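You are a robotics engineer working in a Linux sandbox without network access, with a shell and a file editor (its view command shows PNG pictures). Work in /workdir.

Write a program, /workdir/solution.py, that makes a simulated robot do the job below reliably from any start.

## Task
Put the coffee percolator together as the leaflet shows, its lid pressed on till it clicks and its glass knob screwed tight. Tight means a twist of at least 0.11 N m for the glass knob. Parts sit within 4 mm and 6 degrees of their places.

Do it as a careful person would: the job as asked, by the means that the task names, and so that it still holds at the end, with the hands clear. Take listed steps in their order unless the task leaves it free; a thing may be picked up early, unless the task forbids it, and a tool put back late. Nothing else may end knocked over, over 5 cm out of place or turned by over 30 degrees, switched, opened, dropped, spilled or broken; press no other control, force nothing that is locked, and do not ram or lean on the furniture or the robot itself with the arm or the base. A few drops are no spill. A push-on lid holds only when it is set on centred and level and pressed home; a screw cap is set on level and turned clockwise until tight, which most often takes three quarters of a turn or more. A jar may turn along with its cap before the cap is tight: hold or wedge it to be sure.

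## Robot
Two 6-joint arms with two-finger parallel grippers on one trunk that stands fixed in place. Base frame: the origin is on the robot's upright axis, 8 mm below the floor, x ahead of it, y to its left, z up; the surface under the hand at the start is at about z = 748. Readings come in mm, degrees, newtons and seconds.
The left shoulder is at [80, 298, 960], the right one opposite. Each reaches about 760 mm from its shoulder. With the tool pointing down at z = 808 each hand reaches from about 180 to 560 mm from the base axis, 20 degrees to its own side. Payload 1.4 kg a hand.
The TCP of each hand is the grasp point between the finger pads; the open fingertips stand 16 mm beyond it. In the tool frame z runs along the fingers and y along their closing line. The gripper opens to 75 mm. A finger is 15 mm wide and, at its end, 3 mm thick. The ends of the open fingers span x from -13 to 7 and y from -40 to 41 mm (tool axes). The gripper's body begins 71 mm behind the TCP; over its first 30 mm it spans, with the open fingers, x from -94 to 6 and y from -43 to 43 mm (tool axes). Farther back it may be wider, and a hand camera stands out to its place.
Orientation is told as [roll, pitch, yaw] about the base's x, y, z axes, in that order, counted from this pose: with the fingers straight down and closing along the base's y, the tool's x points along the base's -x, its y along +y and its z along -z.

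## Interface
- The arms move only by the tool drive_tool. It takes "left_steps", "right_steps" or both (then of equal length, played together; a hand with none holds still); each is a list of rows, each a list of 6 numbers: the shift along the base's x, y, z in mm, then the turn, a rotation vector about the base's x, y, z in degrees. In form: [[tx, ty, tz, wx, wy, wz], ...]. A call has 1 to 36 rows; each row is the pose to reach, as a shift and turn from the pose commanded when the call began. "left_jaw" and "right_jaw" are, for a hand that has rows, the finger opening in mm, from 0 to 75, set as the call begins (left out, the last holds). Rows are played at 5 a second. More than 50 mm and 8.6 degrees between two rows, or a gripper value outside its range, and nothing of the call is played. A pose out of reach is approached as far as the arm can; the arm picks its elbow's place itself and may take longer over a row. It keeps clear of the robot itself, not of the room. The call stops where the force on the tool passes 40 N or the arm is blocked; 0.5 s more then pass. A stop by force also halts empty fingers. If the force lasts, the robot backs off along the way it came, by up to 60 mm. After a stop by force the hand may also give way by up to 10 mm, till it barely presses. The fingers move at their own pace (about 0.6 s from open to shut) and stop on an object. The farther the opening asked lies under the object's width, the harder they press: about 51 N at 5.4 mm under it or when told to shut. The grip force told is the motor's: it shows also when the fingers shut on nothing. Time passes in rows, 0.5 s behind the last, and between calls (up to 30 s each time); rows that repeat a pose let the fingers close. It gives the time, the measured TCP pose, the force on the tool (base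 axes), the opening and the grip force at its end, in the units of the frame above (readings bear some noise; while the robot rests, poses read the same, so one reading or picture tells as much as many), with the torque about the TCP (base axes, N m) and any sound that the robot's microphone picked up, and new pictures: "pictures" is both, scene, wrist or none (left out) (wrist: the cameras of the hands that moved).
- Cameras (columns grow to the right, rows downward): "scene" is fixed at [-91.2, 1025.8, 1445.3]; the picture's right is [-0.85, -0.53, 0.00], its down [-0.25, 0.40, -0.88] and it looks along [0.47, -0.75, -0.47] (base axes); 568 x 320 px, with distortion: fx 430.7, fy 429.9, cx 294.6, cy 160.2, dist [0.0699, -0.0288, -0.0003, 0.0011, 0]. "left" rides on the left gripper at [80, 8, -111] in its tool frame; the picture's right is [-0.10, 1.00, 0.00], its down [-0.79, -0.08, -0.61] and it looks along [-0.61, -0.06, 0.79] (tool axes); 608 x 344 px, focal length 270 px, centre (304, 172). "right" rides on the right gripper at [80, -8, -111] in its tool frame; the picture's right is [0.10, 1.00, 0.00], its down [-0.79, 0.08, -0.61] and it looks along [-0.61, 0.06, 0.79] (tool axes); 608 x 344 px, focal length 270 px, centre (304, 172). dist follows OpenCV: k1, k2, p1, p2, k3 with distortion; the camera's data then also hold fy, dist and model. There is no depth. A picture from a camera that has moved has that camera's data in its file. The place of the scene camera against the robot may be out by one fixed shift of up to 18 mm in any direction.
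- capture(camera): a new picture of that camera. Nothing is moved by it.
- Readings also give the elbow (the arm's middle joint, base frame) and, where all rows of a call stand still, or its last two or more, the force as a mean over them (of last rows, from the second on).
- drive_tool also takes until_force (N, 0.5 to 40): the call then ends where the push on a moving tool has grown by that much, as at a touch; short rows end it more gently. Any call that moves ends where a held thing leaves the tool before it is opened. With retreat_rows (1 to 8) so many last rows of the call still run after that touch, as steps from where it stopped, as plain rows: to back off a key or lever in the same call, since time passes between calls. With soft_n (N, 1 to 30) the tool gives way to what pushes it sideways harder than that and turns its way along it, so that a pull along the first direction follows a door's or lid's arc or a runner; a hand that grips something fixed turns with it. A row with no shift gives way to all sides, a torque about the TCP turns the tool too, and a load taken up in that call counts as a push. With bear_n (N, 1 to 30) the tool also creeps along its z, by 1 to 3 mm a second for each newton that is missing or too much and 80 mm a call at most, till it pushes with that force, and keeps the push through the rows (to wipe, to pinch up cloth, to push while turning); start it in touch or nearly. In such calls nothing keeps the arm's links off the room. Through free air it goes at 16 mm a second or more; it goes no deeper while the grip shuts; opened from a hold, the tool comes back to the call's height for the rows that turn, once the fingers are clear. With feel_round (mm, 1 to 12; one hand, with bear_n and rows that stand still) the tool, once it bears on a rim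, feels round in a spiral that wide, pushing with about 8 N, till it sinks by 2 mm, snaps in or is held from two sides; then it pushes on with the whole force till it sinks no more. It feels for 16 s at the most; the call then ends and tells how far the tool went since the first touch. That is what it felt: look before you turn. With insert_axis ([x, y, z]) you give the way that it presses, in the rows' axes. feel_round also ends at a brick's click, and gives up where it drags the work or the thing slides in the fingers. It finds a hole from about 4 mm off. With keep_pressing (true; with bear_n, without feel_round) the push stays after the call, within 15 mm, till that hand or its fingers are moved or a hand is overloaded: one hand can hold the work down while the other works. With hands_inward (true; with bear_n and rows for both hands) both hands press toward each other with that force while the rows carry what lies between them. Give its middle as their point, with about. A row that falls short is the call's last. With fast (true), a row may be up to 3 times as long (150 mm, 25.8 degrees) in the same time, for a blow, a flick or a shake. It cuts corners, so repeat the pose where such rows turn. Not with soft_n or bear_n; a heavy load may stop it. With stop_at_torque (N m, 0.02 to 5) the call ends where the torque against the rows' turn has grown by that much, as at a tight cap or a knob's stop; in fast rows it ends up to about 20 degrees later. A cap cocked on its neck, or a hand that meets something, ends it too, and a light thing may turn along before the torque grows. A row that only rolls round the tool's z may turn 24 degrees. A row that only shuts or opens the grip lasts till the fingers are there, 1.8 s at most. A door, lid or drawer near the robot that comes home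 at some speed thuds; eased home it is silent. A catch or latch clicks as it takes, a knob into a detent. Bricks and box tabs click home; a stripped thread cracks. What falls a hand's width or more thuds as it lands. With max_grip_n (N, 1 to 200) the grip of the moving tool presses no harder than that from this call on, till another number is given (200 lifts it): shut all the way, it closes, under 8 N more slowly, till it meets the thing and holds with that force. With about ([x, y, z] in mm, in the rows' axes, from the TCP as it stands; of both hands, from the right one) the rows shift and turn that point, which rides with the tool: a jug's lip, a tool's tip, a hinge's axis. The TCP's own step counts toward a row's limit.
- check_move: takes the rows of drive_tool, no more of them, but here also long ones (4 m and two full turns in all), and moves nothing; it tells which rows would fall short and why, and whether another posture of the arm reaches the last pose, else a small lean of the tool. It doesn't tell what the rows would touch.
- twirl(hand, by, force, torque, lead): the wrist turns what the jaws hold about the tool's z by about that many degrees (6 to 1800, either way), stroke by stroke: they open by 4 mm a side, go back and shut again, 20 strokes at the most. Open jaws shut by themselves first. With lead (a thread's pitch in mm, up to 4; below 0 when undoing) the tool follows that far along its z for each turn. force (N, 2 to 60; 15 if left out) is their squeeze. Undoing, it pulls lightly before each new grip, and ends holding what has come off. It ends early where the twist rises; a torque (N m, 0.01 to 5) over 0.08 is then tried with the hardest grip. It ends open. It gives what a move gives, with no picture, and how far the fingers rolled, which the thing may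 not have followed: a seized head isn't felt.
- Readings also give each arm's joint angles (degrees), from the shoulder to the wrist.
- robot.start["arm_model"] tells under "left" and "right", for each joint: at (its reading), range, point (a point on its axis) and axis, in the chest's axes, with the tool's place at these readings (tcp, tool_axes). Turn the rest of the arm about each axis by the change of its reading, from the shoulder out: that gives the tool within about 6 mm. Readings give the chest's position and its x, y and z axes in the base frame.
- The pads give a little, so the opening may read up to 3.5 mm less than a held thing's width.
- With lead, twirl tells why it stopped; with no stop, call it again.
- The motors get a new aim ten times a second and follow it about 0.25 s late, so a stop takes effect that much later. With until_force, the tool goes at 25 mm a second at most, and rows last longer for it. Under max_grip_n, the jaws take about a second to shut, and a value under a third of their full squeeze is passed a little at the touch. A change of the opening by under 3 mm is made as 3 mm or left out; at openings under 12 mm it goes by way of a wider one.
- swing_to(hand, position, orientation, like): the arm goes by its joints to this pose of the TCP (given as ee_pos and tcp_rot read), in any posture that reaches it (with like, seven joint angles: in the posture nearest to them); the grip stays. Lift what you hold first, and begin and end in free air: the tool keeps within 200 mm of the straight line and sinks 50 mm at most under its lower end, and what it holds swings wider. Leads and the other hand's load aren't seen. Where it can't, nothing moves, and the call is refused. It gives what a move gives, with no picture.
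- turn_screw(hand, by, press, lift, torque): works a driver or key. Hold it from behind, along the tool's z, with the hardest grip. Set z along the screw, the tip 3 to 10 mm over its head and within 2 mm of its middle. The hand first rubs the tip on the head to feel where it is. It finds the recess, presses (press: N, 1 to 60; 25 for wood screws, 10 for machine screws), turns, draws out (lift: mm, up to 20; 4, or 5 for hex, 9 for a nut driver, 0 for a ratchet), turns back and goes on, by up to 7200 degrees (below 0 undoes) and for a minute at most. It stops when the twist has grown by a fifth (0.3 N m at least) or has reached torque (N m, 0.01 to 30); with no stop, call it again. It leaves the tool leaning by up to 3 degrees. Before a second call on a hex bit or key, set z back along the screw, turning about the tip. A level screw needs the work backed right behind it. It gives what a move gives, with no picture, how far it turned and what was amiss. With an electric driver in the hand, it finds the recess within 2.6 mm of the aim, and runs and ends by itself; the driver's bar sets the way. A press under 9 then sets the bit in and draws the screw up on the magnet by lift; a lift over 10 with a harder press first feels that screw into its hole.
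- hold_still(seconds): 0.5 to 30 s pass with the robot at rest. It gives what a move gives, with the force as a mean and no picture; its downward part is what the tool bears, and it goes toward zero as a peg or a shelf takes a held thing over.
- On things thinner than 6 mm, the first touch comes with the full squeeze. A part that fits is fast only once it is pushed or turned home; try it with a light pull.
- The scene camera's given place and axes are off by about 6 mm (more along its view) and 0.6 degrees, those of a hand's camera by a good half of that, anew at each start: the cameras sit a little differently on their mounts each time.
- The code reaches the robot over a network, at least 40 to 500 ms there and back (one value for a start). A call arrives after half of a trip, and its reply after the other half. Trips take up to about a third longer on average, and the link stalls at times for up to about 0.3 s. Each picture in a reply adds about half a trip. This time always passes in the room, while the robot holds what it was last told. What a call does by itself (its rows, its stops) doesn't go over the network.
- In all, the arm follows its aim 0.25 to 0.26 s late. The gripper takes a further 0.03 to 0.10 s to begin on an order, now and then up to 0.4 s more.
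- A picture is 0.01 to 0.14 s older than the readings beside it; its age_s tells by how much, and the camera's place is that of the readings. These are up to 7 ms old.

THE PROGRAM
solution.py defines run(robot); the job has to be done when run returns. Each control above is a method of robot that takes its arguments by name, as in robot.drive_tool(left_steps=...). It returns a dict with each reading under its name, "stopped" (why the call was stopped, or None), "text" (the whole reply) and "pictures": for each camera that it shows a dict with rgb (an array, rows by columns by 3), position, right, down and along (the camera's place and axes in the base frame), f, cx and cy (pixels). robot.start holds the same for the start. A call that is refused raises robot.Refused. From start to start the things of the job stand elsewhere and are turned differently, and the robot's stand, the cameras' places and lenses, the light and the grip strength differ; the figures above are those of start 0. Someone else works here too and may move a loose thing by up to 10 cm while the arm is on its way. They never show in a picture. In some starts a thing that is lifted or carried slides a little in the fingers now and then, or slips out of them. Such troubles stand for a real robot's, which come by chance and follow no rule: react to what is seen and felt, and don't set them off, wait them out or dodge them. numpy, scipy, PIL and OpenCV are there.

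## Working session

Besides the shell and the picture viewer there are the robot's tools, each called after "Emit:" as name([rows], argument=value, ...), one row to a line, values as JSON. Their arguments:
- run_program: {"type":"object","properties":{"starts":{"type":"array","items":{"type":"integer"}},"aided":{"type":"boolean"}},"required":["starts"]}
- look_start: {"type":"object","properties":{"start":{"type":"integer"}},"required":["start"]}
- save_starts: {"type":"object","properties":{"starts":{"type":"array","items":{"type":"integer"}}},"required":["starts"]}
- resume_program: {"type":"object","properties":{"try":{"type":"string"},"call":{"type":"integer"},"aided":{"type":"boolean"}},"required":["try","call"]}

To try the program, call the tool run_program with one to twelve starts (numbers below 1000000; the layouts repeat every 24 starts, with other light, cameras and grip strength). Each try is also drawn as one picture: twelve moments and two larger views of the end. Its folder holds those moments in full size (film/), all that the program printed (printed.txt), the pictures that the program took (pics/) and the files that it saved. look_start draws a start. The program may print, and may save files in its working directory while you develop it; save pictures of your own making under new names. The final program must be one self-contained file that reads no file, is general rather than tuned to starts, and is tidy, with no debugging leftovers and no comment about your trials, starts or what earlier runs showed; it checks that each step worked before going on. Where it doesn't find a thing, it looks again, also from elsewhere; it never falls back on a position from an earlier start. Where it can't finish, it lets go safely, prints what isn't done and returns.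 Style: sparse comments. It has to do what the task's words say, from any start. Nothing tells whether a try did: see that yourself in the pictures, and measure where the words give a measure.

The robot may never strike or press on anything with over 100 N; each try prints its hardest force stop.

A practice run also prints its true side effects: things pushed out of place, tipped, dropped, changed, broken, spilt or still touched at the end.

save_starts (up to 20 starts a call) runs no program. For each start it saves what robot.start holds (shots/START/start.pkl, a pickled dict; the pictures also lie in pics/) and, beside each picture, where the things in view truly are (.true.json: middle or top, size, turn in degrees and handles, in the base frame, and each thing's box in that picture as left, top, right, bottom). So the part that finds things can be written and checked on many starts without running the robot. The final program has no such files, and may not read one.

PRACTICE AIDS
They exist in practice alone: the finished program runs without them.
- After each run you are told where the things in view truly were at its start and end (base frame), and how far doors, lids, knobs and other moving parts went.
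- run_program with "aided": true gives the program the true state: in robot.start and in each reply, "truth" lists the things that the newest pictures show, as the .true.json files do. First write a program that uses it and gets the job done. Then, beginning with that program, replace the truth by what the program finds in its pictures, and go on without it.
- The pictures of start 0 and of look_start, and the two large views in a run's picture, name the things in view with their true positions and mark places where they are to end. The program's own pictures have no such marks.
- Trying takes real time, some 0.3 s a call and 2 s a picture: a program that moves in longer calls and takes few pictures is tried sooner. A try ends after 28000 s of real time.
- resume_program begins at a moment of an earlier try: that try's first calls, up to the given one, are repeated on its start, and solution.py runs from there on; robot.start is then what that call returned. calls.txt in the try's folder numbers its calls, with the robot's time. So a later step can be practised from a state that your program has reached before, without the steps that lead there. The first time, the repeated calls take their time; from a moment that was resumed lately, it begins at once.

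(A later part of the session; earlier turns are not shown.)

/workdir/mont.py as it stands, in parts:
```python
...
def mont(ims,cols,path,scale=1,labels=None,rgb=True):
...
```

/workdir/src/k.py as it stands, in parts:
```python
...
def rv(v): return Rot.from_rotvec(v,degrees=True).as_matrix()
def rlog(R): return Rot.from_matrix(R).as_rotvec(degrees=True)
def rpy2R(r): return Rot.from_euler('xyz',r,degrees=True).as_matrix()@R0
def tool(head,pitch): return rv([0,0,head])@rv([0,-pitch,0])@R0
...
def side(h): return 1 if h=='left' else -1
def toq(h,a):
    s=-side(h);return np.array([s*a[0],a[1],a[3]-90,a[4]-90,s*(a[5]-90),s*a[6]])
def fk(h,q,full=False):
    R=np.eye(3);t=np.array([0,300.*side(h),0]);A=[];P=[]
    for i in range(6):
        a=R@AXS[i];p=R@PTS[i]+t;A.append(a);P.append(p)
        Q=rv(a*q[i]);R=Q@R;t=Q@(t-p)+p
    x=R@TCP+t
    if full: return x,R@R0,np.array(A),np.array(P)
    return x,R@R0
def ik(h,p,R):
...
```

```bash
cd /workdir && cat geo.py && cat fing.py && cat src/x4.py && cat mont.py
```

```text
import pickle,sys
exec(open('src/k.py').read());exec(open('src/v0.py').read())
from mont import *
np.set_printoptions(precision=2,suppress=True,linewidth=190)
def M(name):
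    return {
 'coffee basket':(dict(ri=43.5,t=8,h=5,zt=38,rb=45),lambda p:[(p['h'],0),(p['rb'],0),(45,40),(p['ri'],40),(p['ri'],2),(p['t'],2),(p['t'],p['zt']),(p['h'],p['zt'])],[1,2,3,6,7],[1,5]),
 'mesh filter':(dict(ri=36.5,t=11,h=8.5,zt=31,rb=38.5,zr=30),lambda p:[(p['h'],0),(p['rb'],0),(p['rb'],p['zr']),(39.5,p['zr']),(39.5,33),(p['ri'],33),(p['ri'],2),(p['t'],2),(p['t'],p['zt']),(p['h'],p['zt'])],[1,3,4,5,6,7,8,9],[1,7]),
 'spreader plate':(dict(t=11,h=5,zp=2),lambda p:[(p['h'],0),(46,0),(46,p['zp']),(p['t'],p['zp']),(p['t'],14),(p['h'],14)],[1,2,3,4,5],[3]),
 'percolator lid':(dict(t=13,h=9,zr=9,zn=23),lambda p:[(50,0),(50,p['zr']),(57,p['zr']),(22,p['zn']),(p['t'],p['zn']),(p['t'],38),(p['h'],38),(p['h'],20)],[2,5,6],[4]),
 'seal ring':(dict(h=14.5),lambda p:[(p['h'],0),(21,0),(21,8),(p['h'],8)],[0,1,2,3],[1]),
 'glass knob':(dict(rb=19,zs=11,zt=22),lambda p:[(0,0),(p['rb'],0),(p['rb'],p['zs']),(20.3,p['zs']),(20.3,p['zt']),(0,p['zt'])],[1,3,4],[1,3]),
 'percolator pot':(dict(rb=55,ri=52,zr=147),lambda p:[(0,0),(p['rb'],0),(p['rb'],p['zr']),(56,p['zr']),(56,150),(p['ri'],150),(p['ri'],3),(0,3)],[1,3,4,5],[1]),
 'pump stem':(dict(r=4,zb=1,zc=65,rc=8,zt=152,rt=2.5),lambda p:[(0,0),(34,p['zb']),(22,8),(p['r'],12),(p['r'],p['zc']-3),(p['rc'],p['zc']-3),(p['rc'],p['zc']),(p['r'],p['zc']),(p['r'],p['zt']),(p['rt'],157),(0,157)],[1,5,6,9],[3,7,8]),
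 }[name]
data=[]
for run in ['004_start21','009_start15']:
    L=pickle.load(open(f'runs/{run}/log.pkl','rb'))
    for i,l in enumerate(L):
        h,r=(l[0],l[3]) if len(l)==4 else (l[1],l[2])
        if h in r['pictures'] and l[0]!='jaw': data.append((run,i,h,r))
def fit(name,v,c,a,p,fit_shape=False,coarse=False):
    _,fn,circ,sides=M(name);prof=np.array(fn(p),float)
    dark=cv2.dilate(v.fing,np.ones((9,9),'u1'))
    def setup(c,a):
        F=frame(a,v.p-c);C=(v.p-c)@F
        S=contour(prof,circ,sides,C,2.5*np.linalg.norm(C)/v.f);P,T=points(prof,S)
        uv=v.px(c+P@F.T);ok=~hidden(prof,P,C)&(uv>2).all(1)&(uv<[605,341]).all(1)
        ok[ok]=dark[uv[ok,1].astype(int),uv[ok,0].astype(int)]==0
        S,P,T,uv=S[ok],P[ok],T[ok],uv[ok]
        t=unit(v.px(c+(P+.1*T)@F.T)-uv);return F,S,P,uv,t[:,::-1]*[1,-1]
    if coarse:
      for span,st in((45,2),(8,1)):
        F,S,P,uv,n=setup(c,a)
        if len(S)<40: return None
        o,g=profiles(v,uv,n,span*1.5);g=cv2.dilate(g/(g+.06),np.ones((1,4*st+1),'u1'));g-=cv2.blur(g,(61,1))
        mid=c+a*prof[:,1].mean();m=v.px(mid)
        G=np.stack(np.meshgrid(np.arange(-span,span+1,st),np.arange(-span,span+1,st),np.linspace(-1,1,13)*.08*st),-1).reshape(-1,3)
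        J=np.c_[n,((uv-m)*n).sum(1)]
        sc=g[np.arange(len(g)),np.clip(np.round((G@J.T-o[0])*4).astype(int),0,len(o)-1)].sum(1)
        b=G[sc.argmax()];x=(mid-v.p)@v.R
        new=v.p+v.R@(np.r_[(m+b[:2]-v.c)/v.f,1]*x[2]/(1+b[2]));c=c+new-mid
    for sig in ((4,3,2,2,1.5,1,1,.7) if coarse else (.8,.6)):
        F,S,P,uv,n=setup(c,a);X=P@F.T
        if len(S)<40: return None
        o,g=profiles(v,uv,n,3*sig)
        cols=[((v.px(c+X+e*.01)-uv)*n).sum(1)/.01 for e in np.eye(3)]+[((v.px(c+X@rv(F[:,k]*.01).T)-uv)*n).sum(1)/.01 for k in(0,1)]
        J=np.array(cols).T
        pk=(g[:,1:-1]>g[:,:-2])&(g[:,1:-1]>=g[:,2:]);gm=g[:,1:-1]
        sc=pk*gm**2/(gm**2+.04**2)*np.exp(-.5*(o[1:-1]/sig)**2);k=sc.argmax(1);I=np.arange(len(k));w=sc[I,k]
        y=o[k+1]+.125*(g[I,k]-g[I,k+2])/np.minimum(g[I,k]-2*g[I,k+1]+g[I,k+2],-1e-6)*(w>0)
        tilt=np.degrees(np.cross([0,0,1],a))@F[:,:2]
        H=J.T@(J*w[:,None])+np.diag([1e-3]*3+[sig**2/4]*2);d=np.linalg.solve(H,J.T@(w*y)-np.r_[0,0,0,tilt*sig**2/4])
        c0=c;c=c+d[:3];a=rv(F[:,:2]@d[3:])@a
    K=np.array([((v.px(c0+points(np.array(fn({**p,k:p[k]+.01}),float),S)[0]@F.T)-uv)*n).sum(1)/.01 for k in p]).T
    K=K-J@np.linalg.solve(H,J.T@(K*w[:,None]));y=y-J@d
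    return c,a,w.mean(),K.T@(K*w[:,None]),K.T@(w*y),uv,w
if __name__=='__main__':
  tiles=[];RES=[]
  for name in ['coffee basket','mesh filter','spreader plate','percolator lid','seal ring','glass knob','percolator pot','pump stem']:
    p=dict(M(name)[0]);V=[]
    for run,i,h,r in data:
        T={t['name']:t for t in r['truth']}
        if name not in T: continue
        t=T[name];c=np.r_[t['centre'][:2],t['foot_top_z'][0]]
        if name=='percolator pot': c[:2]-=13*np.array([np.cos(np.radians(t['yaw'])),np.sin(np.radians(t['yaw']))])
        v=View(r['pictures'][h]);m=v.px(np.array(t['centre']))
        if np.linalg.norm(t['centre']-v.p)>(330 if 'p'==name[0] and 'lid' not in name else 230) or not(220<m[0]<390 and 10<m[1]<200): continue
        dk=(cv2.GaussianBlur(v.rgb,(0,0),1).max(2)<62).astype('u1');dk[:135]=0;v.fing=cv2.morphologyEx(dk,cv2.MORPH_OPEN,np.ones((3,3)))
        v.fing[:260,243:365]=0
        f=fit(name,v,c,np.array([0,0,1.]),p,coarse=True)
        if f and f[2]>0.2: V.append([v,f,run,i,h,r,c])
    for it in range(25):
        for x in V: x[1]=fit(name,x[0],x[1][0],x[1][1],p)
        d=np.linalg.solve(sum(x[1][3] for x in V)+np.eye(len(p)),sum(x[1][4] for x in V))
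        for k,e in zip(p,d): p[k]+=e
    print(name,{k:round(float(e),2) for k,e in p.items()},len(V))
    V.sort(key=lambda x:np.linalg.norm(x[0].p-x[1][0]))
    for v,f,run,i,h,r,c in V:
        RES.append((name,run,i,h,r[h+'_joint angles'],v.p,v.R,f[0],f[1],c,f[2]))
    for v,f,run,i,h,r,c in V[:2]:
        uv=f[5];m=(uv.max(0)+uv.min(0))/2;s=440/(np.ptp(uv,axis=0).max()+10)
        A=np.array([[-s,0,220+s*m[0]],[0,-s,220+s*m[1]]]);im=cv2.warpAffine((255*(v.rgb/255)**.7).astype('u1'),A,(440,440),flags=cv2.INTER_CUBIC)
        for q,w in zip(uv@A[:,:2].T+A[:,2],f[6]): cv2.circle(im,tuple(np.round(q*4).astype(int)),3,(0,255,0) if w>.25 else (255,0,0),-1,cv2.LINE_AA,2)
        tiles.append(im)
  mont(tiles,4,'pics/m.png');pickle.dump(RES,open('res.pkl','wb'))
import os
os.environ['OPENBLAS_NUM_THREADS']='1'
import pickle,sys
exec(open('src/k.py').read());exec(open('src/v0.py').read())
from mont import *
np.set_printoptions(precision=2,suppress=True,linewidth=190)
M0=np.array([(6,22,-45),(6,16,-30),(6,11,-20),(6,7,-10),(6,5,0),(6,2.5,15),(6,1.8,16),(6,0.4,16),(-5,0,16),(-13,0.3,7),(-27,0.8,-11),(-42,1.2,-28)],float)
free=[(0,1),(1,1),(2,1),(3,1),(4,1),(5,1),(6,1),(7,1),(8,1),(9,1),(10,1),(11,1)]
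N=[10,8,8,6,8,1,3,8,10,14,14]
def outline(M,w):
    P=[];T=[]
    for sg in(-1,1):
        Q=M.copy();Q[:,1]=sg*(Q[:,1]+w/2)
        for i,n in enumerate(N):
            s=(np.arange(n)+.5)/n;P.append(Q[i]+s[:,None]*(Q[i+1]-Q[i]));T.append(np.tile(sg*unit(Q[i+1]-Q[i]),(n,1)))
    return np.vstack(P),np.vstack(T)
A=[]
for s in range(24,36):
    L=pickle.load(open(f'runs/010_start{s}/log.pkl','rb'))
    for hand in['left','right']:
        V=[]
        for tag,h,r,_ in L:
            if h!=hand or tag=='rand': continue
            v=View(r['pictures'][h]);R=rpy2R(r[h+'_tcp_rot']);v.p=R.T@(v.p-r[h+'_ee_pos']);v.R=R.T@v.R;v.w=r[h+'_opening']
            v.img=cv2.GaussianBlur(v.rgb.astype('f4'),(0,0),.5)/100;V.append(v)
        p=np.mean([v.p for v in V],0);R=Rot.from_matrix([v.R for v in V]).mean().as_matrix()
        A.append(dict(s=s,h=hand,V=V[:2]+V[-3:],p=p,R=R,x=np.zeros(6)))
M=M0.copy()
def proj(a,x,P):
    v=a['V'][0];y=(P-a['p']-x[:3])@(rv(x[3:])@a['R']);return v.c+v.f*y[:,:2]/y[:,2:]
for it,sig in enumerate([10,8,6,4,3,3,2,2,2,1.5,1.5,1.5,1,1,1,1,1,1]):
    HH=np.eye(len(free));bb=np.zeros(len(free))
    for a in A:
        Js=[];Ks=[];ys=[];ws=[]
        for v in a['V']:
            P,T=outline(M,v.w);uv=proj(a,a['x'],P);n=unit(proj(a,a['x'],P+.1*T)-uv)[:,::-1]*[1,-1]
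            o,g=profiles(v,uv,n,3*sig);gm=g[:,1:-1]
            sc=(gm>g[:,:-2])*(gm>=g[:,2:])*gm**2/(gm**2+.25**2)*np.exp(-.5*(o[1:-1]/sig)**2);k=sc.argmax(1);I=np.arange(len(k))
            ws.append(sc[I,k]);ys.append(o[k+1])
            Js.append(np.array([((proj(a,a['x']+e*.01,P)-uv)*n).sum(1)/.01 for e in np.eye(6)]).T)
            K=[]
            for f in free:
                M2=M.copy();M2[f]+=.01;K.append(((proj(a,a['x'],outline(M2,v.w)[0])-uv)*n).sum(1)/.01)
            Ks.append(np.array(K).T)
        J,K,y,w=np.vstack(Js),np.vstack(Ks),np.concatenate(ys),np.concatenate(ws)
        pr=4/np.array([3,3,3,.3,.3,.3])**2
        H=J.T@(J*w[:,None])+np.diag(pr);d=np.linalg.solve(H,J.T@(w*y)-pr*a['x']);a['x']+=d
        C=J.T@(K*w[:,None]);HH+=K.T@(K*w[:,None])-C.T@np.linalg.solve(H,C);bb+=K.T@(w*(y-J@d));a['rms']=np.sqrt((w*y*y).sum()/w.sum());a['w']=w.mean()
    if it>3:
        for f,e in zip(free,np.linalg.solve(HH,bb)): M[f]+=e
print(M.round(2).tolist())
for a in A: print(a['s'],a['h'][0],a['x'],'%.2f %.2f'%(a['rms'],a['w']))
for h in['left','right']:
    B=[a for a in A if a['h']==h]
    print(np.mean([a['x'] for a in B],0),np.std([a['x'] for a in B],0),np.mean([a['p'] for a in B],0),np.std([a['p'] for a in B],0),np.std([rlog(a['R']) for a in B],0))
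pickle.dump({(a['s'],a['h']):a['x'] for a in A},open('mount.pkl','wb'))
import pickle, os, time, sys
LOG=[]
UP=np.array([0.35,1.2,1.2,1.3,1.0,0.75]);DN=np.array([0.35,1.6,1.1,1.3,1.0,0.75])
def run(robot):
    np.set_printoptions(precision=1,suppress=True,linewidth=170)
    last=robot.start
    T={t['name']:t for t in last['truth']}
    rng=np.random.default_rng(int(last['left_ee_pos'][0]*10))
    cmd={h:(np.array(last[h+'_ee_pos']),rpy2R(last[h+'_tcp_rot'])) for h in['left','right']}
    def go(h,p,R,jaw=None,speed=40,pic='none',tag=''):
        nonlocal last
        p=np.array(p,float)
        q0=toq(h,last[h+'_joint angles']);p0,Q0=fk(h,q0);d=p-p0;w=rlog(R@Q0.T)
        qe,reach=ik(h,p,R)
        n=int(max(2,np.ceil(np.linalg.norm(d)/speed),np.ceil(np.linalg.norm(w)/7),np.abs(qe-q0).max()/8))
        n=min(n,32)
        qs=np.array([q0]+[ik(h,p0+d*s,rv(w*s)@Q0)[0] for s in np.arange(1,n+1)/n])
        if reach>500 or reach<250 or qs[1:,3].max()>-4.5 or abs(qs[:,4]).max()>80: return False
        v=np.diff(qs,axis=0);ff=np.tanh(v*n/0.2);ff=ff*np.where(ff>0,UP,DN)
        qc=list(qs[1:]+ff);qc+=[qc[-1]]+[qs[-1]]
        c,C=cmd[h];rows=[]
        for q in qc:
            a,A=fk(h,q);rows.append(list(np.r_[a-c,rlog(A@C.T)]))
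        cmd[h]=(a,A);kw={h+'_steps':rows}
        if jaw is not None: kw[h+'_jaw']=jaw
        last=robot.drive_tool(fast=True,pictures=pic,**kw)
        x=[l for l in last['text'].split('\n') if not l.startswith(('left_','right_','chest','clock','left joints','right joints','pictures'))]
        if x or last['stopped']: print(tag,h,x,last['stopped'])
        if pic!='none': LOG.append((tag,h,last,qs))
        return True
    for h in cmd: LOG.append(('start',h,last,None))
    for h in cmd:
        if last[h+'_ee_pos'][2]<980: go(h,np.r_[last[h+'_ee_pos'][:2],990]-[60,0,0],tool(0,5))
        go(h,[290,300*side(h),1000],tool(0,3),pic='wrist',tag='home')
    for h in cmd:
        s=side(h);b=np.array([60,300*s,0])
        for br,r,z,pt,yaw in [(-35,250,1005,3,0),(-38,400,1005,15,0),(-5,400,1005,15,0),(-20,440,985,20,-20)]:
            if not go(h,b+rv([0,0,br*s])@[r,0,z],tool((br+yaw)*s,pt),jaw=0,pic='wrist',tag='survey'): print('skip',br,r)
        k=0
        for i in range(200):
            p=b+rv([0,0,rng.uniform(-40,10)*s])@[rng.uniform(280,480),0,rng.uniform(975,1030)]
            n=rng.choice([n for n in['percolator pot','percolator lid','mesh filter','coffee basket'] if n in T])
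            d=T[n]['centre']-p;hd=np.degrees(np.arctan2(d[1],d[0]));pt=np.degrees(np.arctan2(np.hypot(*d[:2])+110,80-d[2]))-25
            if abs(hd)<85 and 0<pt<45 and np.linalg.norm(d)<330 and go(h,p,tool(hd,pt),pic='wrist',tag='rand'): k+=1
            if k==4: break
        go(h,[290,300*s,1000],tool(0,10),jaw=40,pic='wrist',tag='jaw')
    r=robot.swing_to(hand='right',position=[290,-300,1000],orientation=[0,-10,0]);print(r['right_ee_pos'],r['clock']-last['clock'],r['stopped'])
    last=robot.swing_to(hand='right',position=[330,-280,1000],orientation=[0,-15,0]);print(last['right_ee_pos'])
    cmd['right']=(np.array([330,-280,1000.]),tool(0,15))
    go(h,[400,-350,980],tool(0,20));print(last['right_ee_pos'],last['right_tcp_rot'])
    pickle.dump(LOG,open('log.pkl','wb'))
import cv2,numpy as np
def mont(ims,cols,path,scale=1,labels=None,rgb=True):
    out=[]
    for k,i in enumerate(ims):
        i=np.ascontiguousarray(i[...,::-1] if rgb else i)
        if scale!=1: i=cv2.resize(i,None,fx=scale,fy=scale,interpolation=cv2.INTER_CUBIC if scale>1 else cv2.INTER_AREA)
        if labels is not None: cv2.putText(i,str(labels[k]),(4,14),0,0.45,(0,255,255),1,cv2.LINE_AA)
        out.append(i)
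    h=max(i.shape[0] for i in out);w=max(i.shape[1] for i in out)
    out=[cv2.copyMakeBorder(i,0,h-i.shape[0],0,w-i.shape[1],0) for i in out]
    while len(out)%cols: out.append(np.zeros_like(out[0]))
    cv2.imwrite(path,np.vstack([np.hstack(out[r:r+cols]) for r in range(0,len(out),cols)]))
```

```bash
cd /workdir && cat cal2.py && cat cal1.py && cat tab.py && python3 tab.py
```

```text
import os
os.environ['OPENBLAS_NUM_THREADS']='1'
import pickle,sys
exec(open('src/k.py').read())
from scipy.optimize import least_squares
np.set_printoptions(precision=1,suppress=True,linewidth=190,formatter={'float':lambda x:'%5.1f'%x})
D=pickle.load(open('res.pkl','rb'))
MID={'coffee basket':30,'mesh filter':20,'spreader plate':4,'percolator lid':15,'seal ring':4,'percolator pot':90}
names=list(MID)
mode=sys.argv[1]
for s in range(24,36):
    O=[o for o in D if o[0]==s and o[10]>.55]
    views={o[1]:o for o in O}
    def res(x):
        cam={}
        for i,o in views.items():
            h=o[2];y=x[:12] if h=='left' else x[12:24]
            p0,R0_=fk(h,o[4]);p,R=fk(h,o[4]+y[:6]);Q=R@R0_.T
            cam[i]=(p+Q@(o[5]-p0)+R@y[6:9],rv(R@y[9:12])@Q@o[6])
        out=[]
        for o in O:
            p,R=cam[o[1]];k=names.index(o[3])
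            m=(o[7]+o[8]*MID[o[3]]-o[5])@o[6];e=(o[9]+[x[25+2*k],x[26+2*k],x[24]+MID[o[3]]]-p)@R
            out.append(np.r_[(e[:2]/e[2]-m[:2]/m[2])*270,(e[2]/m[2]-1)*100*(.2 if k==4 else .5)])
        return np.array(out)
    sig=np.r_[np.tile(np.r_[[4]*6,[3]*3,[.4]*3] if mode=='a' else np.r_[[4]*6,[8]*3,[3]*3],2),.5,[.5]*10,3,3]
    f=least_squares(lambda x:np.r_[res(x).ravel()/.7,x/sig],np.zeros(37),loss='soft_l1',f_scale=2,max_nfev=25)
    r=res(f.x)
    print(s,len(O),'med',np.median(abs(r),0).round(2).tolist(),'90%',np.percentile(abs(r),90,0).round(2).tolist(),f.x[-2:]);print('   ',f.x[:12]);print('   ',f.x[12:24])
import os
os.environ['OPENBLAS_NUM_THREADS']='1'
from geo import *
from multiprocessing import Pool
cv2.setNumThreads(1)
PP={'coffee basket':{'ri': 43.74, 't': 7.54, 'h': 4.46, 'zt': 38.77, 'rb': 44.94},
'mesh filter':{'ri': 36.48, 't': 10.74, 'h': 8.07, 'zt': 32.81, 'rb': 38.04, 'zr': 30.33},
'spreader plate':{'t': 10.99, 'h': 4.29, 'zp': 2.95},
'percolator lid':{'t': 12.6, 'h': 9, 'zr': 10.34, 'zn': 23.0},
'seal ring':{'h': 14.7},
'percolator pot':{'rb': 55.13, 'ri': 52.4, 'zr': 146.64}}
def one(s):
    out=[]
    for i,(tag,h,r,qs) in enumerate(pickle.load(open(f'runs/010_start{s}/log.pkl','rb'))):
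        v=View(r['pictures'][h])
        g=cv2.GaussianBlur(v.rgb,(0,0),1).astype(int)
        dk=((g.max(2)<75)&(np.ptp(g,axis=2)<16)).astype('u1');dk[:130]=0;v.fing=cv2.morphologyEx(dk,cv2.MORPH_OPEN,np.ones((5,5)))
        for t in r['truth']:
            name=t['name']
            if name not in PP: continue
            c=np.r_[t['centre'][:2],t['foot_top_z'][0]]
            if name=='percolator pot': c[:2]-=13*np.array([np.cos(np.radians(t['yaw'])),np.sin(np.radians(t['yaw']))])
            m=v.px(np.array(t['centre']))
            if not(30<m[0]<580 and 15<m[1]<300) or v.fing[int(m[1])-8:int(m[1])+8,int(m[0])-8:int(m[0])+8].mean()>.3 or np.linalg.norm(c-v.p)>560: continue
            f=fit(name,v,c,np.array([0,0,1.]),PP[name],coarse=True)
            if f: out.append((s,i,h,name,toq(h,r[h+'_joint angles']),v.p,v.R,f[0],f[1],c,f[2],None if qs is None else qs[-1]-qs[-2],r[h+'_ee_pos'],r[h+'_tcp_rot']))
    return out
with Pool(2) as p: pickle.dump(sum(p.map(one,range(24,36)),[]),open('res.pkl','wb'))
import json,pickle,numpy as np
names=['percolator pot','pump stem','stem spring','coffee basket','mesh filter','spreader plate','seal ring','percolator lid','glass knob']
sizes={}
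for s in range(24):
    T={}
    for c in ['scene','left','right']:
        for t in json.load(open(f'shots/{s}/pics/000_{c}.true.json'))['things']:
            T[t['name']]=t
    d=pickle.load(open(f'shots/{s}/start.pkl','rb'))
    P=d['pictures']
    print(s,'z',T['percolator pot']['foot_top_z'][0],'yaw',T['percolator pot']['yaw'],' '.join(f"{n.split()[-1]}({T[n]['centre'][0]:.0f},{T[n]['centre'][1]:.0f})" if n in T else n.split()[-1]+'?' for n in names))
    print('      ',np.round(d['left_ee_pos']),np.round(d['right_ee_pos']),P['scene']['position'].round(),P['scene']['rgb'].shape,P['left']['rgb'].shape,P['left']['f'],P['right']['f'],P['scene']['f'])
    for n in names:
        if n in T: sizes.setdefault(n,set()).add((tuple(T[n]['size']),T[n]['tilt']))
for n in sizes: print(n,sizes[n])
0 z 748.0 yaw 87.0 pot(516,197) stem(650,265) spring(445,356) basket(665,-7) filter(353,350) plate(641,-140) ring(449,-15) lid(466,-188) knob(376,-59)
       [ 293.  270. 1016.] [ 398. -306.  883.] [ -91. 1026. 1445.] (320, 568, 3) (344, 608, 3) 270.5 270.5 430.7
1 z 746.0 yaw -77.0 pot(616,92) stem(465,58) spring(374,140) basket(509,265) filter(362,267) plate(620,-122) ring(428,157) lid(442,-160) knob(363,51)
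       [ 317.  234. 1014.] [ 269.  -42. 1016.] [  36. -676. 1072.] (320, 568, 3) (344, 608, 3) 270.5 270.5 430.7
2 z 745.0 yaw 9.0 pot(585,31) stem(652,197) spring(384,-170) basket(452,301) filter(424,112) plate(636,-101) ring(474,201) lid(492,-122) knob(446,6)
       [ 299.  150. 1013.] [ 273. -446. 1013.] [ 156.  734. 1232.] (320, 568, 3) (344, 608, 3) 270.5 270.5 375.7
3 z 744.0 yaw 28.0 pot(621,-90) stem(741,76) spring(478,-138) basket(490,202) filter(459,39) plate(739,-279) ring(446,-191) lid(553,-288) knob(556,94)
       [ 282.  435. 1010.] [ 244. -488. 1009.] [ 402.  159. 1887.] (320, 568, 3) (344, 608, 3) 270.5 270.5 430.7
4 z 750.0 yaw -154.0 pot(650,-44) stem(778,105) spring(477,-219) basket(633,148) filter(494,170) plate(732,-283) ring(447,-30) lid(514,-330) knob(455,-102)
       [ 259.   90. 1018.] [ 289. -170. 1018.] [   39. -1156.  1230.] (320, 568, 3) (344, 608, 3) 270.5 270.5 430.7
5 z 743.0 yaw -8.0 pot(495,-147) stem(703,98) spring(417,129) basket(547,7) filter(528,150) plate(693,-213) ring(702,-111) lid(534,-307) knob(378,-344)
       [ 280.  429. 1010.] [ 275. -187. 1011.] [ 383.  234. 1803.] (320, 568, 3) (344, 608, 3) 270.5 270.5 411.0
6 z 747.0 yaw -19.0 pot(573,-56) stem(678,258) spring(421,62) basket(517,212) filter(378,289) plate? ring(548,88) lid(388,-205) knob(316,11)
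       [ 241.  487. 1013.] [ 268.  -59. 1016.] [ 281.  919. 1172.] (320, 568, 3) (344, 608, 3) 270.5 270.5 430.7
7 z 746.0 yaw 4.0 pot(559,49) stem(628,299) spring(349,106) basket(505,238) filter(357,322) plate(638,-91) ring(298,199) lid(483,-127) knob(391,41)
       [ 278.  288. 1014.] [ 399. -307.  883.] [ -35.  737. 1137.] (320, 568, 3) (344, 608, 3) 270.5 270.5 430.7
8 z 735.0 yaw 8.0 pot(609,73) stem(650,308) spring(603,181) basket(465,257) filter(336,222) plate(610,-95) ring(328,19) lid(450,-207) knob(363,131)
       [ 294.  263. 1003.] [ 267.  -40. 1004.] [ 175.  842. 1083.] (320, 568, 3) (344, 608, 3) 270.5 270.5 430.7
9 z 742.0 yaw -111.0 pot(718,206) stem(510,266) spring(734,386) basket(552,8) filter(430,171) plate(851,104) ring(563,138) lid(751,-116) knob(627,-55)
       [ 326.  277. 1010.] [ 399. -299.  883.] [-140.  572. 1165.] (320, 568, 3) (344, 608, 3) 270.5 270.5 430.7
10 z 744.0 yaw 99.0 pot(534,40) stem(670,37) spring(409,131) basket(472,245) filter(346,296) plate(629,-115) ring(397,51) lid(479,-168) knob(355,146)
       [ 308.  253. 1012.] [ 398. -304.  883.] [ 290.  831. 1242.] (320, 568, 3) (344, 608, 3) 270.5 270.5 377.7
11 z 736.0 yaw 171.0 pot(593,-104) stem(403,-86) spring(703,70) basket(533,46) filter(379,105) plate(667,-264) ring(523,-293) lid(377,-282) knob(390,-175)
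       [ 272.   50. 1007.] [ 327. -220. 1006.] [ 399.  734. 1078.] (320, 568, 3) (344, 608, 3) 270.5 270.5 430.7
12 z 745.0 yaw -94.0 pot(521,-94) stem(650,-156) spring(382,-129) basket(570,77) filter(392,159) plate(574,-345) ring(384,-10) lid(406,-370) knob(374,-194)
       [ 259.   76. 1014.] [ 296. -156. 1012.] [  28. -804. 1274.] (320, 568, 3) (344, 608, 3) 270.5 270.5 380.0
13 z 747.0 yaw -33.0 pot(598,10) stem(630,184) spring(331,75) basket(473,221) filter(325,323) plate(609,-161) ring(335,-37) lid(435,-192) knob(440,23)
       [ 321.  235. 1016.] [ 284. -430. 1012.] [ 132. -892. 1112.] (320, 568, 3) (344, 608, 3) 270.5 270.5 430.7
14 z 748.0 yaw -146.0 pot(703,-53) stem(680,235) spring(498,44) basket(598,107) filter(480,252) plate(721,-235) ring(473,-49) lid(490,-183) knob(457,150)
       [ 249.  480. 1014.] [ 276. -444. 1014.] [ 380. -852. 1331.] (320, 568, 3) (344, 608, 3) 270.5 270.5 430.7
15 z 745.0 yaw -138.0 pot(555,-18) stem(606,227) spring(299,60) basket(489,154) filter(338,233) plate(608,-197) ring(389,12) lid(431,-219) knob(350,-111)
       [ 306.  140. 1013.] [ 258.  -98. 1013.] [ -14.  703. 1112.] (320, 568, 3) (344, 608, 3) 270.5 270.5 406.1
16 z 750.0 yaw 176.0 pot(674,57) stem(667,280) spring(439,132) basket(552,206) filter(423,226) plate(784,-154) ring(467,-105) lid(594,-112) knob(488,71)
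       [ 285.  179. 1017.] [ 279. -432. 1015.] [ -66.  577. 1168.] (320, 568, 3) (344, 608, 3) 270.5 270.5 401.5
17 z 733.0 yaw -5.0 pot(521,-120) stem(691,-115) spring(501,-275) basket(664,63) filter(464,145) plate(680,-276) ring(364,-104) lid(398,-269) knob(542,-222)
       [ 266.   69. 1004.] [ 312. -240. 1002.] [  -53. -1090.  1233.] (320, 568, 3) (344, 608, 3) 270.5 270.5 430.7
18 z 741.0 yaw -73.0 pot(432,30) stem(627,-61) spring(465,177) basket(676,119) filter(556,184) plate(513,-251) ring(598,-164) lid(363,-173) knob(314,-67)
       [ 281.  181. 1009.] [ 271. -447. 1006.] [ 322. 1111. 1307.] (320, 568, 3) (344, 608, 3) 270.5 270.5 430.7
19 z 741.0 yaw 180.0 pot(587,-112) stem(677,120) spring(420,-110) basket(560,24) filter(418,164) plate(656,-300) ring(355,-274) lid(467,-273) knob(417,-38)
       [ 282.  425. 1007.] [ 284. -174. 1009.] [ -64. -609. 1255.] (320, 568, 3) (344, 608, 3) 270.5 270.5 362.8
20 z 744.0 yaw -14.0 pot(691,-93) stem(715,56) spring(501,-142) basket(558,67) filter(435,67) plate(694,-269) ring(402,-152) lid(492,-340) knob(561,-215)
       [ 287.  422. 1011.] [ 279. -184. 1012.] [ -111. -1002.  1398.] (320, 568, 3) (344, 608, 3) 270.5 270.5 430.7
21 z 732.0 yaw -89.0 pot(430,-136) stem(551,56) spring(588,-86) basket(434,93) filter(275,85) plate(477,-326) ring(593,-215) lid(315,-349) knob(287,-197)
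       [ 269.   59. 1002.] [ 300. -257.  999.] [ 180. -906. 1213.] (320, 568, 3) (344, 608, 3) 270.5 270.5 430.7
22 z 732.0 yaw -99.0 pot(539,24) stem(627,335) spring(452,193) basket(491,292) filter(353,323) plate(544,-148) ring(538,186) lid(364,-94) knob(390,68)
       [324. 231. 999.] [ 267.  -33. 1000.] [  96. -675. 1112.] (320, 568, 3) (344, 608, 3) 270.5 270.5 427.2
23 z 744.0 yaw 170.0 pot(517,-96) stem(649,38) spring(672,-246) basket(529,78) filter(386,163) plate(554,-238) ring(379,7) lid(377,-277) knob(369,-121)
       [ 260.   74. 1015.] [ 281. -176. 1012.] [  15. -734. 1185.] (320, 568, 3) (344, 608, 3) 270.5 270.5 377.7
percolator pot {((186.0, 112.0, 150.0), 0)}
pump stem {((68.0, 68.0, 157.0), 0)}
stem spring {((15.0, 15.0, 20.0), 0)}
coffee basket {((90.0, 90.0, 40.0), 0)}
mesh filter {((79.0, 79.0, 33.0), 0)}
spreader plate {((92.0, 92.0, 14.0), 0)}
seal ring {((42.0, 42.0, 8.0), 0)}
percolator lid {((114.0, 114.0, 38.0), 0)}
glass knob {((41.0, 41.0, 31.0), 0)}
```

View /workdir/start0/pics/000_scene.png

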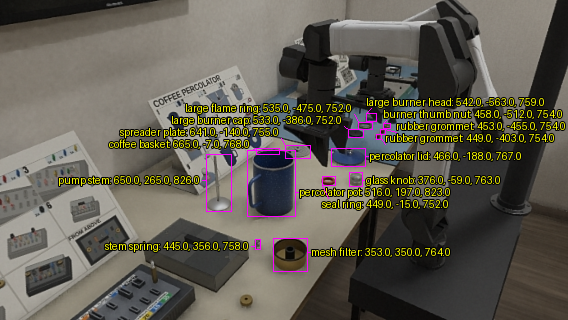

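```bash
cd /workdir && cat > t.py <<'E'
import pickle
from mont import *
L=pickle.load(open('runs/010_start24/log.pkl','rb'))
ims=[];lab=[]
for tag,h,r,_ in L:
    if tag in('home','survey'): ims.append(r['pictures'][h]['rgb']);lab.append(tag+' '+h)
mont(ims,2,'pics/m.png',labels=lab)
print(L[0][2]['text'][:3000]); print(L[3][2]['truth'][:3])
E
python3 t.py
```

```text
clock: 0.0
left_ee_pos: [295.3, 262.1, 1013.5]
left_tcp_rot: [-1.2, -0.6, -0.1]
left_ft_force: [0.2, -0.7, -0.6]
left_wrist_torque: [-0.01, -0.01, -0.01]
left_opening: 74.9
left_grasp_force: 0.0
left_joint angles: [7.1, 1.8, 0.0, 95.0, 82.4, 88.9, 7.0]
left_elbow: [87.8, 295.9, 1224.0]
right_ee_pos: [398.1, -306.8, 883.1]
right_tcp_rot: [-1.2, -0.6, 0.2]
right_ft_force: [0.1, 0.2, 0.3]
right_wrist_torque: [-0.02, 0.01, 0.0]
right_opening: 74.9
right_grasp_force: 0.1
right_joint angles: [-0.5, 26.5, 0.0, 93.9, 58.9, 91.2, -0.7]
right_elbow: [197.9, -301.0, 1196.1]
chest position: [0.0, 0.1, 959.9]
chest axes: [[1.0, 0.0, 0.0], [0.0, 1.0, 0.0], [0.0, 0.0, 1.0]]
[{'name': 'percolator pot', 'centre': [516.0, 197.0, 820.0], 'size': [186.0, 112.0, 150.0], 'yaw': 87.0, 'tilt': 0, 'foot_top_z': [745.0, 895.0]}, {'name': 'pump stem', 'centre': [650.0, 265.0, 824.0], 'size': [68.0, 68.0, 157.0], 'yaw': -135.0, 'tilt': 0, 'foot_top_z': [745.0, 902.0]}, {'name': 'stem spring', 'centre': [445.0, 356.0, 755.0], 'size': [15.0, 15.0, 20.0], 'yaw': 36.0, 'tilt': 0, 'foot_top_z': [745.0, 765.0]}]
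```

View /workdir/pics/m.png

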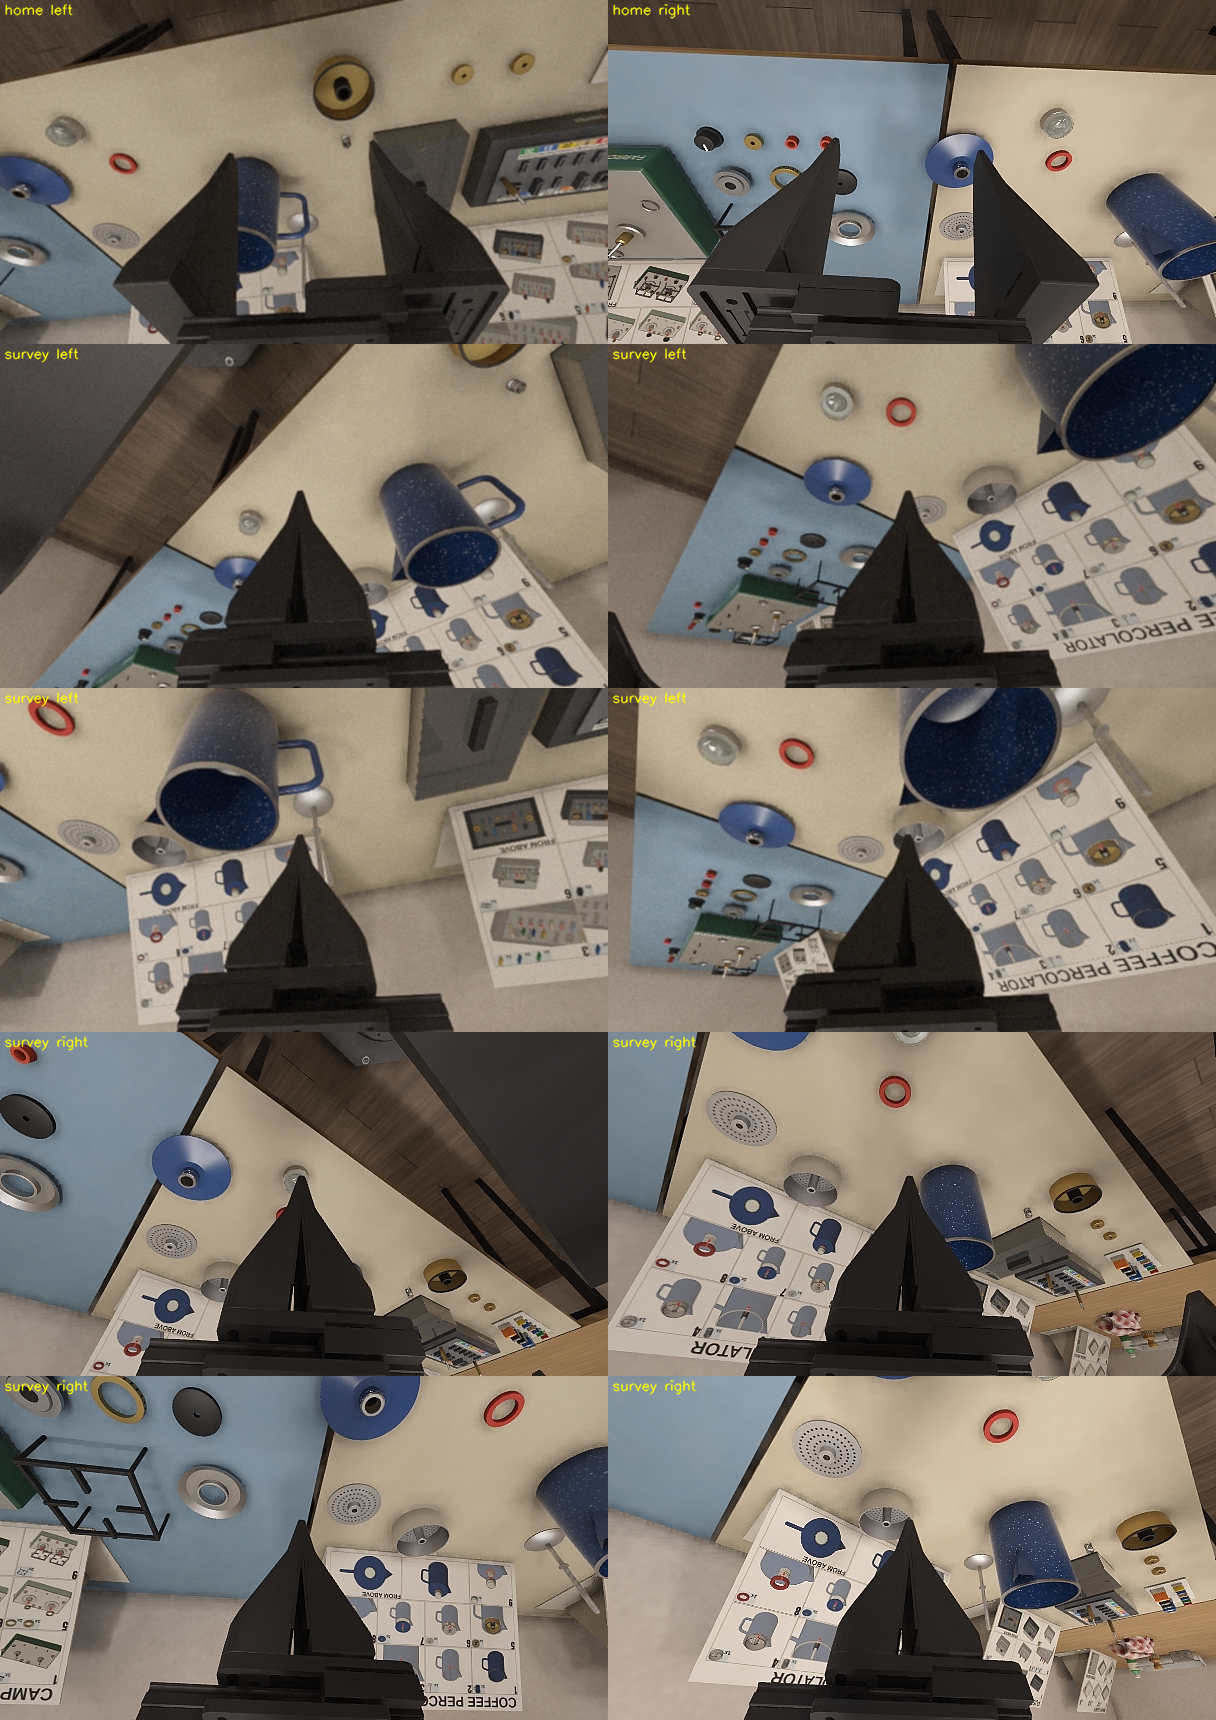

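```bash
cd /workdir && cat > t.py <<'E'
import pickle
exec(open('src/k.py').read())
L=pickle.load(open('runs/010_start24/log.pkl','rb'))
r=L[4][2]
for k,v in r.items():
    if k not in('pictures','truth','text'): print(k,v)
p=r['pictures']['left'];print({k:v for k,v in p.items() if k!='rgb'})
for tag,h,r,_ in L[2:10]:
    p=r['pictures'][h];R=rpy2R(r[h+'_tcp_rot']);print(h,(R.T@(p['position']-r[h+'_ee_pos'])).round(2),rlog(R.T@np.array([p['right'],p['down'],p['along']]).T).round(2), (ik(h,r[h+'_ee_pos'],R)[0]-toq(h,r[h+'_joint angles'])).round(2))
for z in (760,800,880,920,960,1000,1040,1070):
    s=[]
    for pt in (0,10,15,20,30,40,50,60,70):
        ok=[r for r in range(150,800,5) for q,d in [ik('left',[60+r,300,z],tool(0,pt))] if d<505 and q[3]<-4 and q[3]>-175 and d>150]
        s.append(f'{pt}:{min(ok)}-{max(ok)}' if ok else f'{pt}:-')
    print(z,*s)
print(L[0][2]['arm_model']['left'])
E
python3 t.py
```

```text
stopped None
clock 7.5
left_ee_pos [263.1, 155.2, 1005.0]
left_tcp_rot [-0.7, -2.7, -34.8]
left_ft_force [0.5, 1.3, 0.1]
left_wrist_torque [-0.02, 0.04, 0.02]
left_opening 0.0
left_grasp_force 35.7
left_joint angles [35.0, 2.4, 0.0, 96.1, 78.9, 89.3, 0.2]
left_elbow [85.0, 282.0, 1224.0]
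right_ee_pos [287.8, -302.6, 1001.6]
right_tcp_rot [-0.4, -3.4, 0.0]
right_ft_force [-0.7, -0.8, -0.3]
right_wrist_torque [0.02, -0.01, -0.01]
right_opening 74.9
right_grasp_force 0.0
right_joint angles [-0.4, -3.0, 0.0, 102.2, 77.5, 90.3, -0.3]
right_elbow [66.1, -299.7, 1224.0]
left joints allow a turn about the tool's z of [120.0, -120.0]
chest position [0.0, 0.1, 959.9]
chest axes [[1.0, 0.0, 0.0], [0.0, 1.0, 0.0], [0.0, 0.0, 1.0]]
{'position': array([ 198.3,  210.1, 1111.7]), 'right': array([ 0.6493,  0.7604, -0.0072]), 'down': array([ 0.5813, -0.4903,  0.6494]), 'along': array([ 0.4903, -0.4259, -0.7604]), 'f': 270.5, 'cx': 304.0, 'cy': 172.0, 'age_s': 0.042}
left [  79.44    6.04 -110.86] [-28.45 -31.36  91.84] [ 0.03 -0.03  0.   -0.07  0.08  0.03]
right [  79.93   -6.97 -109.8 ] [-30.54 -27.84  81.14] [-0.08  0.07 -0.06 -0.01 -0.02 -0.08]
left [  79.42    6.75 -110.65] [-28.44 -31.38  91.84] [ 0.01 -0.04 -0.01 -0.06 -0.01  0.01]
left [  79.57    6.41 -110.61] [-28.53 -31.46  91.85] [ 0.05  0.06 -0.08  0.11  0.06 -0.05]
left [  79.42    6.53 -110.84] [-28.45 -31.45  91.81] [ 0.03  0.02 -0.1   0.07 -0.02  0.03]
left [  79.74    6.65 -110.96] [-28.49 -31.44  91.81] [ 0.01  0.11 -0.04  0.03 -0.04 -0.01]
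left [  79.26    6.34 -110.8 ] [-28.47 -31.36  91.84] [ 0.03  0.03 -0.04  0.    0.06  0.02]
left [  79.33    6.19 -110.55] [-28.55 -31.35  91.8 ] [0.03 0.   0.03 0.02 0.02 0.1 ]
760 0:150-475 10:165-520 15:185-540 20:210-560 30:250-605 40:295-645 50:330-680 60:355-705 70:425-725
800 0:150-470 10:150-515 15:165-535 20:190-555 30:235-600 40:285-640 50:325-680 60:360-710 70:380-730
880 0:150-450 10:150-495 15:150-515 20:150-535 30:150-580 40:215-625 50:280-665 60:335-705 70:375-730
920 0:150-435 10:150-480 15:150-500 20:150-520 30:150-565 40:150-615 50:150-655 60:300-695 70:360-725
960 0:150-395 10:150-460 15:150-480 20:150-500 30:150-550 40:150-595 50:150-640 60:150-685 70:320-720
1000 0:150-335 10:150-425 15:150-455 20:150-480 30:150-525 40:150-575 50:150-625 60:150-670 70:150-705
1040 0:- 10:150-365 15:150-415 20:150-450 30:150-500 40:150-550 50:150-600 60:150-650 70:150-690
1070 0:- 10:- 15:180-355 20:150-415 30:150-475 40:150-525 50:150-580 60:150-630 70:150-675
{'at': [7.11, 1.83, 0.0, 95.0, 82.45, 88.92, 6.97], 'range': [[-148.0, 173.0], [-88.0, 118.0], [0.0, 0.0], [2.0, 175.0], [-88.0, 88.0], [2.0, 178.0], [-118.0, 118.0]], 'point': [[60.0, 300.0, -40.9], [79.8, 297.5, 0.0], [79.8, 297.5, 0.0], [88.2, 296.5, 263.9], [336.7, 265.5, 294.3], [376.8, 260.5, 220.8], [338.0, 264.7, 185.0]], 'axis': [[0.0, 0.0, -1.0], [0.1237, 0.9923, 0.0], [0.0, 0.0, 0.0], [0.1237, 0.9923, 0.0], [0.1237, 0.9923, 0.0], [0.9922, -0.1237, 0.0127], [-0.0102, 0.0203, 0.9997]], 'slides': [False, False, False, False, False, False, False], 'tcp': [295.3, 262.1, 53.6], 'tool_axes': [[-0.9999, 0.0024, -0.0103], [0.0026, 0.9998, -0.0202], [0.0102, -0.0203, -0.9997]]}
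```

```bash
cd /workdir && cat > src/x5.py <<'E'
import pickle
LOG=[]
UP=np.array([0.35,1.2,1.2,1.3,1.0,0.75]);DN=np.array([0.35,1.6,1.1,1.3,1.0,0.75])
def run(robot):
    np.set_printoptions(precision=1,suppress=True,linewidth=170)
    last=robot.start
    T={t['name']:t for t in last['truth']}
    cmd={h:(np.array(last[h+'_ee_pos']),rpy2R(last[h+'_tcp_rot'])) for h in['left','right']}
    def go(h,p,R,jaw=None,speed=30,pic='none',tag='',**kw):
        nonlocal last
        p=np.array(p,float)
        q0=toq(h,last[h+'_joint angles']);p0,Q0=fk(h,q0);d=p-p0;w=rlog(R@Q0.T)
        qe,reach=ik(h,p,R)
        n=int(max(2,np.ceil(np.linalg.norm(d)/speed),np.ceil(np.linalg.norm(w)/7),np.abs(qe-q0).max()/8))
        n=min(n,32)
        qs=np.array([q0]+[ik(h,p0+d*s,rv(w*s)@Q0)[0] for s in np.arange(1,n+1)/n])
        v=np.diff(qs,axis=0);ff=np.tanh(v*n/0.2);ff=ff*np.where(ff>0,UP,DN)
        qc=list(qs[1:]+ff);qc+=[qc[-1]]+[qs[-1]]
        c,C=cmd[h];rows=[]
        for q in qc:
            a,A=fk(h,q);rows.append(list(np.r_[a-c,rlog(A@C.T)]))
        cmd[h]=(a,A);kw[h+'_steps']=rows
        if jaw is not None: kw[h+'_jaw']=jaw
        last=robot.drive_tool(fast=True,pictures=pic,**kw)
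        x=[l for l in last['text'].split('\n') if not l.startswith(('left_','right_','chest','clock','left joints','right joints','pictures'))]
        print(tag,round(reach),x,last['stopped'],toq(h,last[h+'_joint angles'])-qe,last[h+'_opening'],last[h+'_grasp_force'],last[h+'_ft_force'])
        if pic!='none': LOG.append((tag,h,last,qs))
    def jaw(h,w,**kw):
        nonlocal last
        last=robot.drive_tool(**{h+'_steps':[[0]*6]*4,h+'_jaw':w},**kw);print('jaw',last[h+'_opening'],last[h+'_grasp_force'],last['stopped'])
    t=T['percolator pot'];Z=t['foot_top_z'][0];c=np.r_[t['centre'][:2],Z]-rv([0,0,t['yaw']])@[12,0,0]
    h='left' if c[1]>0 else 'right';s=side(h)
    hd=np.degrees(np.arctan2(c[1]-300*s,c[0]-60));pt=45
    g=c+rv([0,0,hd])@[0,54*s,140]
    for k in cmd: go(k,[290,300*side(k),1000],tool(0,10),pic='wrist',tag='home')
    go(h,g+[0,0,70],tool(hd,pt),jaw=44,pic='both',tag='pre')
    go(h,g,tool(hd,pt),pic='both',tag='at',speed=15)
    jaw(h,0)
    go(h,g+[0,0,60],tool(hd,pt),pic='both',tag='up',speed=15)
    e=np.array([430,-50,Z]);hd=np.degrees(np.arctan2(e[1]-300*s,e[0]-60))-30*s;g=e+rv([0,0,hd])@[0,54*s,140]
    go(h,g+[0,0,70],tool(hd,pt),pic='both',tag='over',speed=15)
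    go(h,g+[0,0,3],tool(hd,pt),pic='both',tag='down',speed=8)
    jaw(h,40)
    go(h,g+[0,0,90],tool(hd,pt),pic='both',tag='off',speed=15)
    pickle.dump(LOG,open('log.pkl','wb'))
E
cat src/k.py src/x5.py > solution.py
```

```text
(no output)
```

Emit:
run_program(starts=[1], aided=true)

```text
start 1: the program ran to its end; ended at 28 s after 10 calls; force stops 0; side effects: none; picture: runs/011_start1/film.png
truly, at the start (base frame, mm): percolator pot middle [616.0, 92.0, 821.0], turned -77.0 degrees; pump stem middle [465.0, 58.0, 824.0], turned 141.0 degrees; stem spring middle [374.0, 140.0, 756.0], turned 149.0 degrees; coffee basket middle [509.0, 265.0, 766.0], turned 166.0 degrees; mesh filter middle [362.0, 267.0, 762.0], turned 157.0 degrees; spreader plate middle [620.0, -122.0, 753.0], turned 90.0 degrees; seal ring middle [428.0, 157.0, 750.0], turned 121.0 degrees; percolator lid middle [442.0, -160.0, 765.0], turned -169.0 degrees; glass knob middle [363.0, 51.0, 761.0], turned -9.0 degrees; cover thumb nut middle [370.0, 484.0, 752.0], turned -88.0 degrees; panel cover middle [547.0, 436.0, 777.0], turned 2.0 degrees; cover thumb nut middle [367.0, 559.0, 752.0], turned -88.0 degrees
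truly, at the end (base frame, mm): percolator pot middle [415.0, -56.0, 821.0], turned -138.0 degrees; pump stem middle [349.0, 3.0, 824.0], turned 50.0 degrees; stem spring middle [374.0, 140.0, 756.0], turned 149.0 degrees; coffee basket middle [509.0, 265.0, 766.0], turned 166.0 degrees; mesh filter middle [362.0, 267.0, 762.0], turned 157.0 degrees; spreader plate middle [620.0, -122.0, 753.0], turned 90.0 degrees; seal ring middle [428.0, 157.0, 750.0], turned 121.0 degrees; percolator lid middle [442.0, -160.0, 765.0], turned -169.0 degrees; glass knob middle [354.0, 56.0, 761.0], turned -15.0 degrees; rubber grommet middle [431.0, -433.0, 752.0], turned -88.0 degrees; rubber grommet middle [433.0, -485.0, 752.0], turned -88.0 degrees; large burner cap middle [516.0, -418.0, 750.0], turned -88.0 degrees; burner thumb nut middle [436.0, -542.0, 752.0], turned -88.0 degrees; leaflet middle [835.0, 21.0, 878.0], turned -79.0 degrees; large flame ring middle [514.0, -508.0, 750.0], turned -88.0 degrees; large burner head middle [518.0, -595.0, 757.0], turned -88.0 degrees
home 354 [] None [-0.6 -0.3 -0.3  0.4  0.2 -0.5] 74.9 0.1 [-1.8, -1.3, -0.7]
home 354 [] None [-0.2  0.4 -0.4  0.4  0.3  0.3] 74.9 0.1 [-0.1, 0.9, 0.7]
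pre 474 [] None [ 0.4 -1.2  2.2 -0.7 -0.  -0.2] 44.1 0.0 [-2.4, 1.1, -0.6]
at 450 [] None [ 0.3 -0.5  0.8  0.5 -0.  -0.2] 44.1 0.2 [-1.6, 0.8, -0.9]
jaw 4.2 52.7 None
up 470 [] None [ 0.2  1.9  1.3  2.8 -1.   0.8] 4.2 53.1 [0.3, 0.3, -4.5]
over 454 [] None [ 0.3  1.3  1.5  1.5 -1.7  1. ] 4.2 52.7 [0.0, 1.1, -5.0]
down 428 [] None [ 0.3  0.1 -0.4  1.8  0.3 -0.2] 4.2 52.9 [0.8, 0.1, 1.0]
jaw 40.3 0.0 None
off 463 [] None [ 0.1  1.   0.8 -0.8  0.  -0. ] 40.3 0.1 [-0.2, 0.8, -2.3]
```

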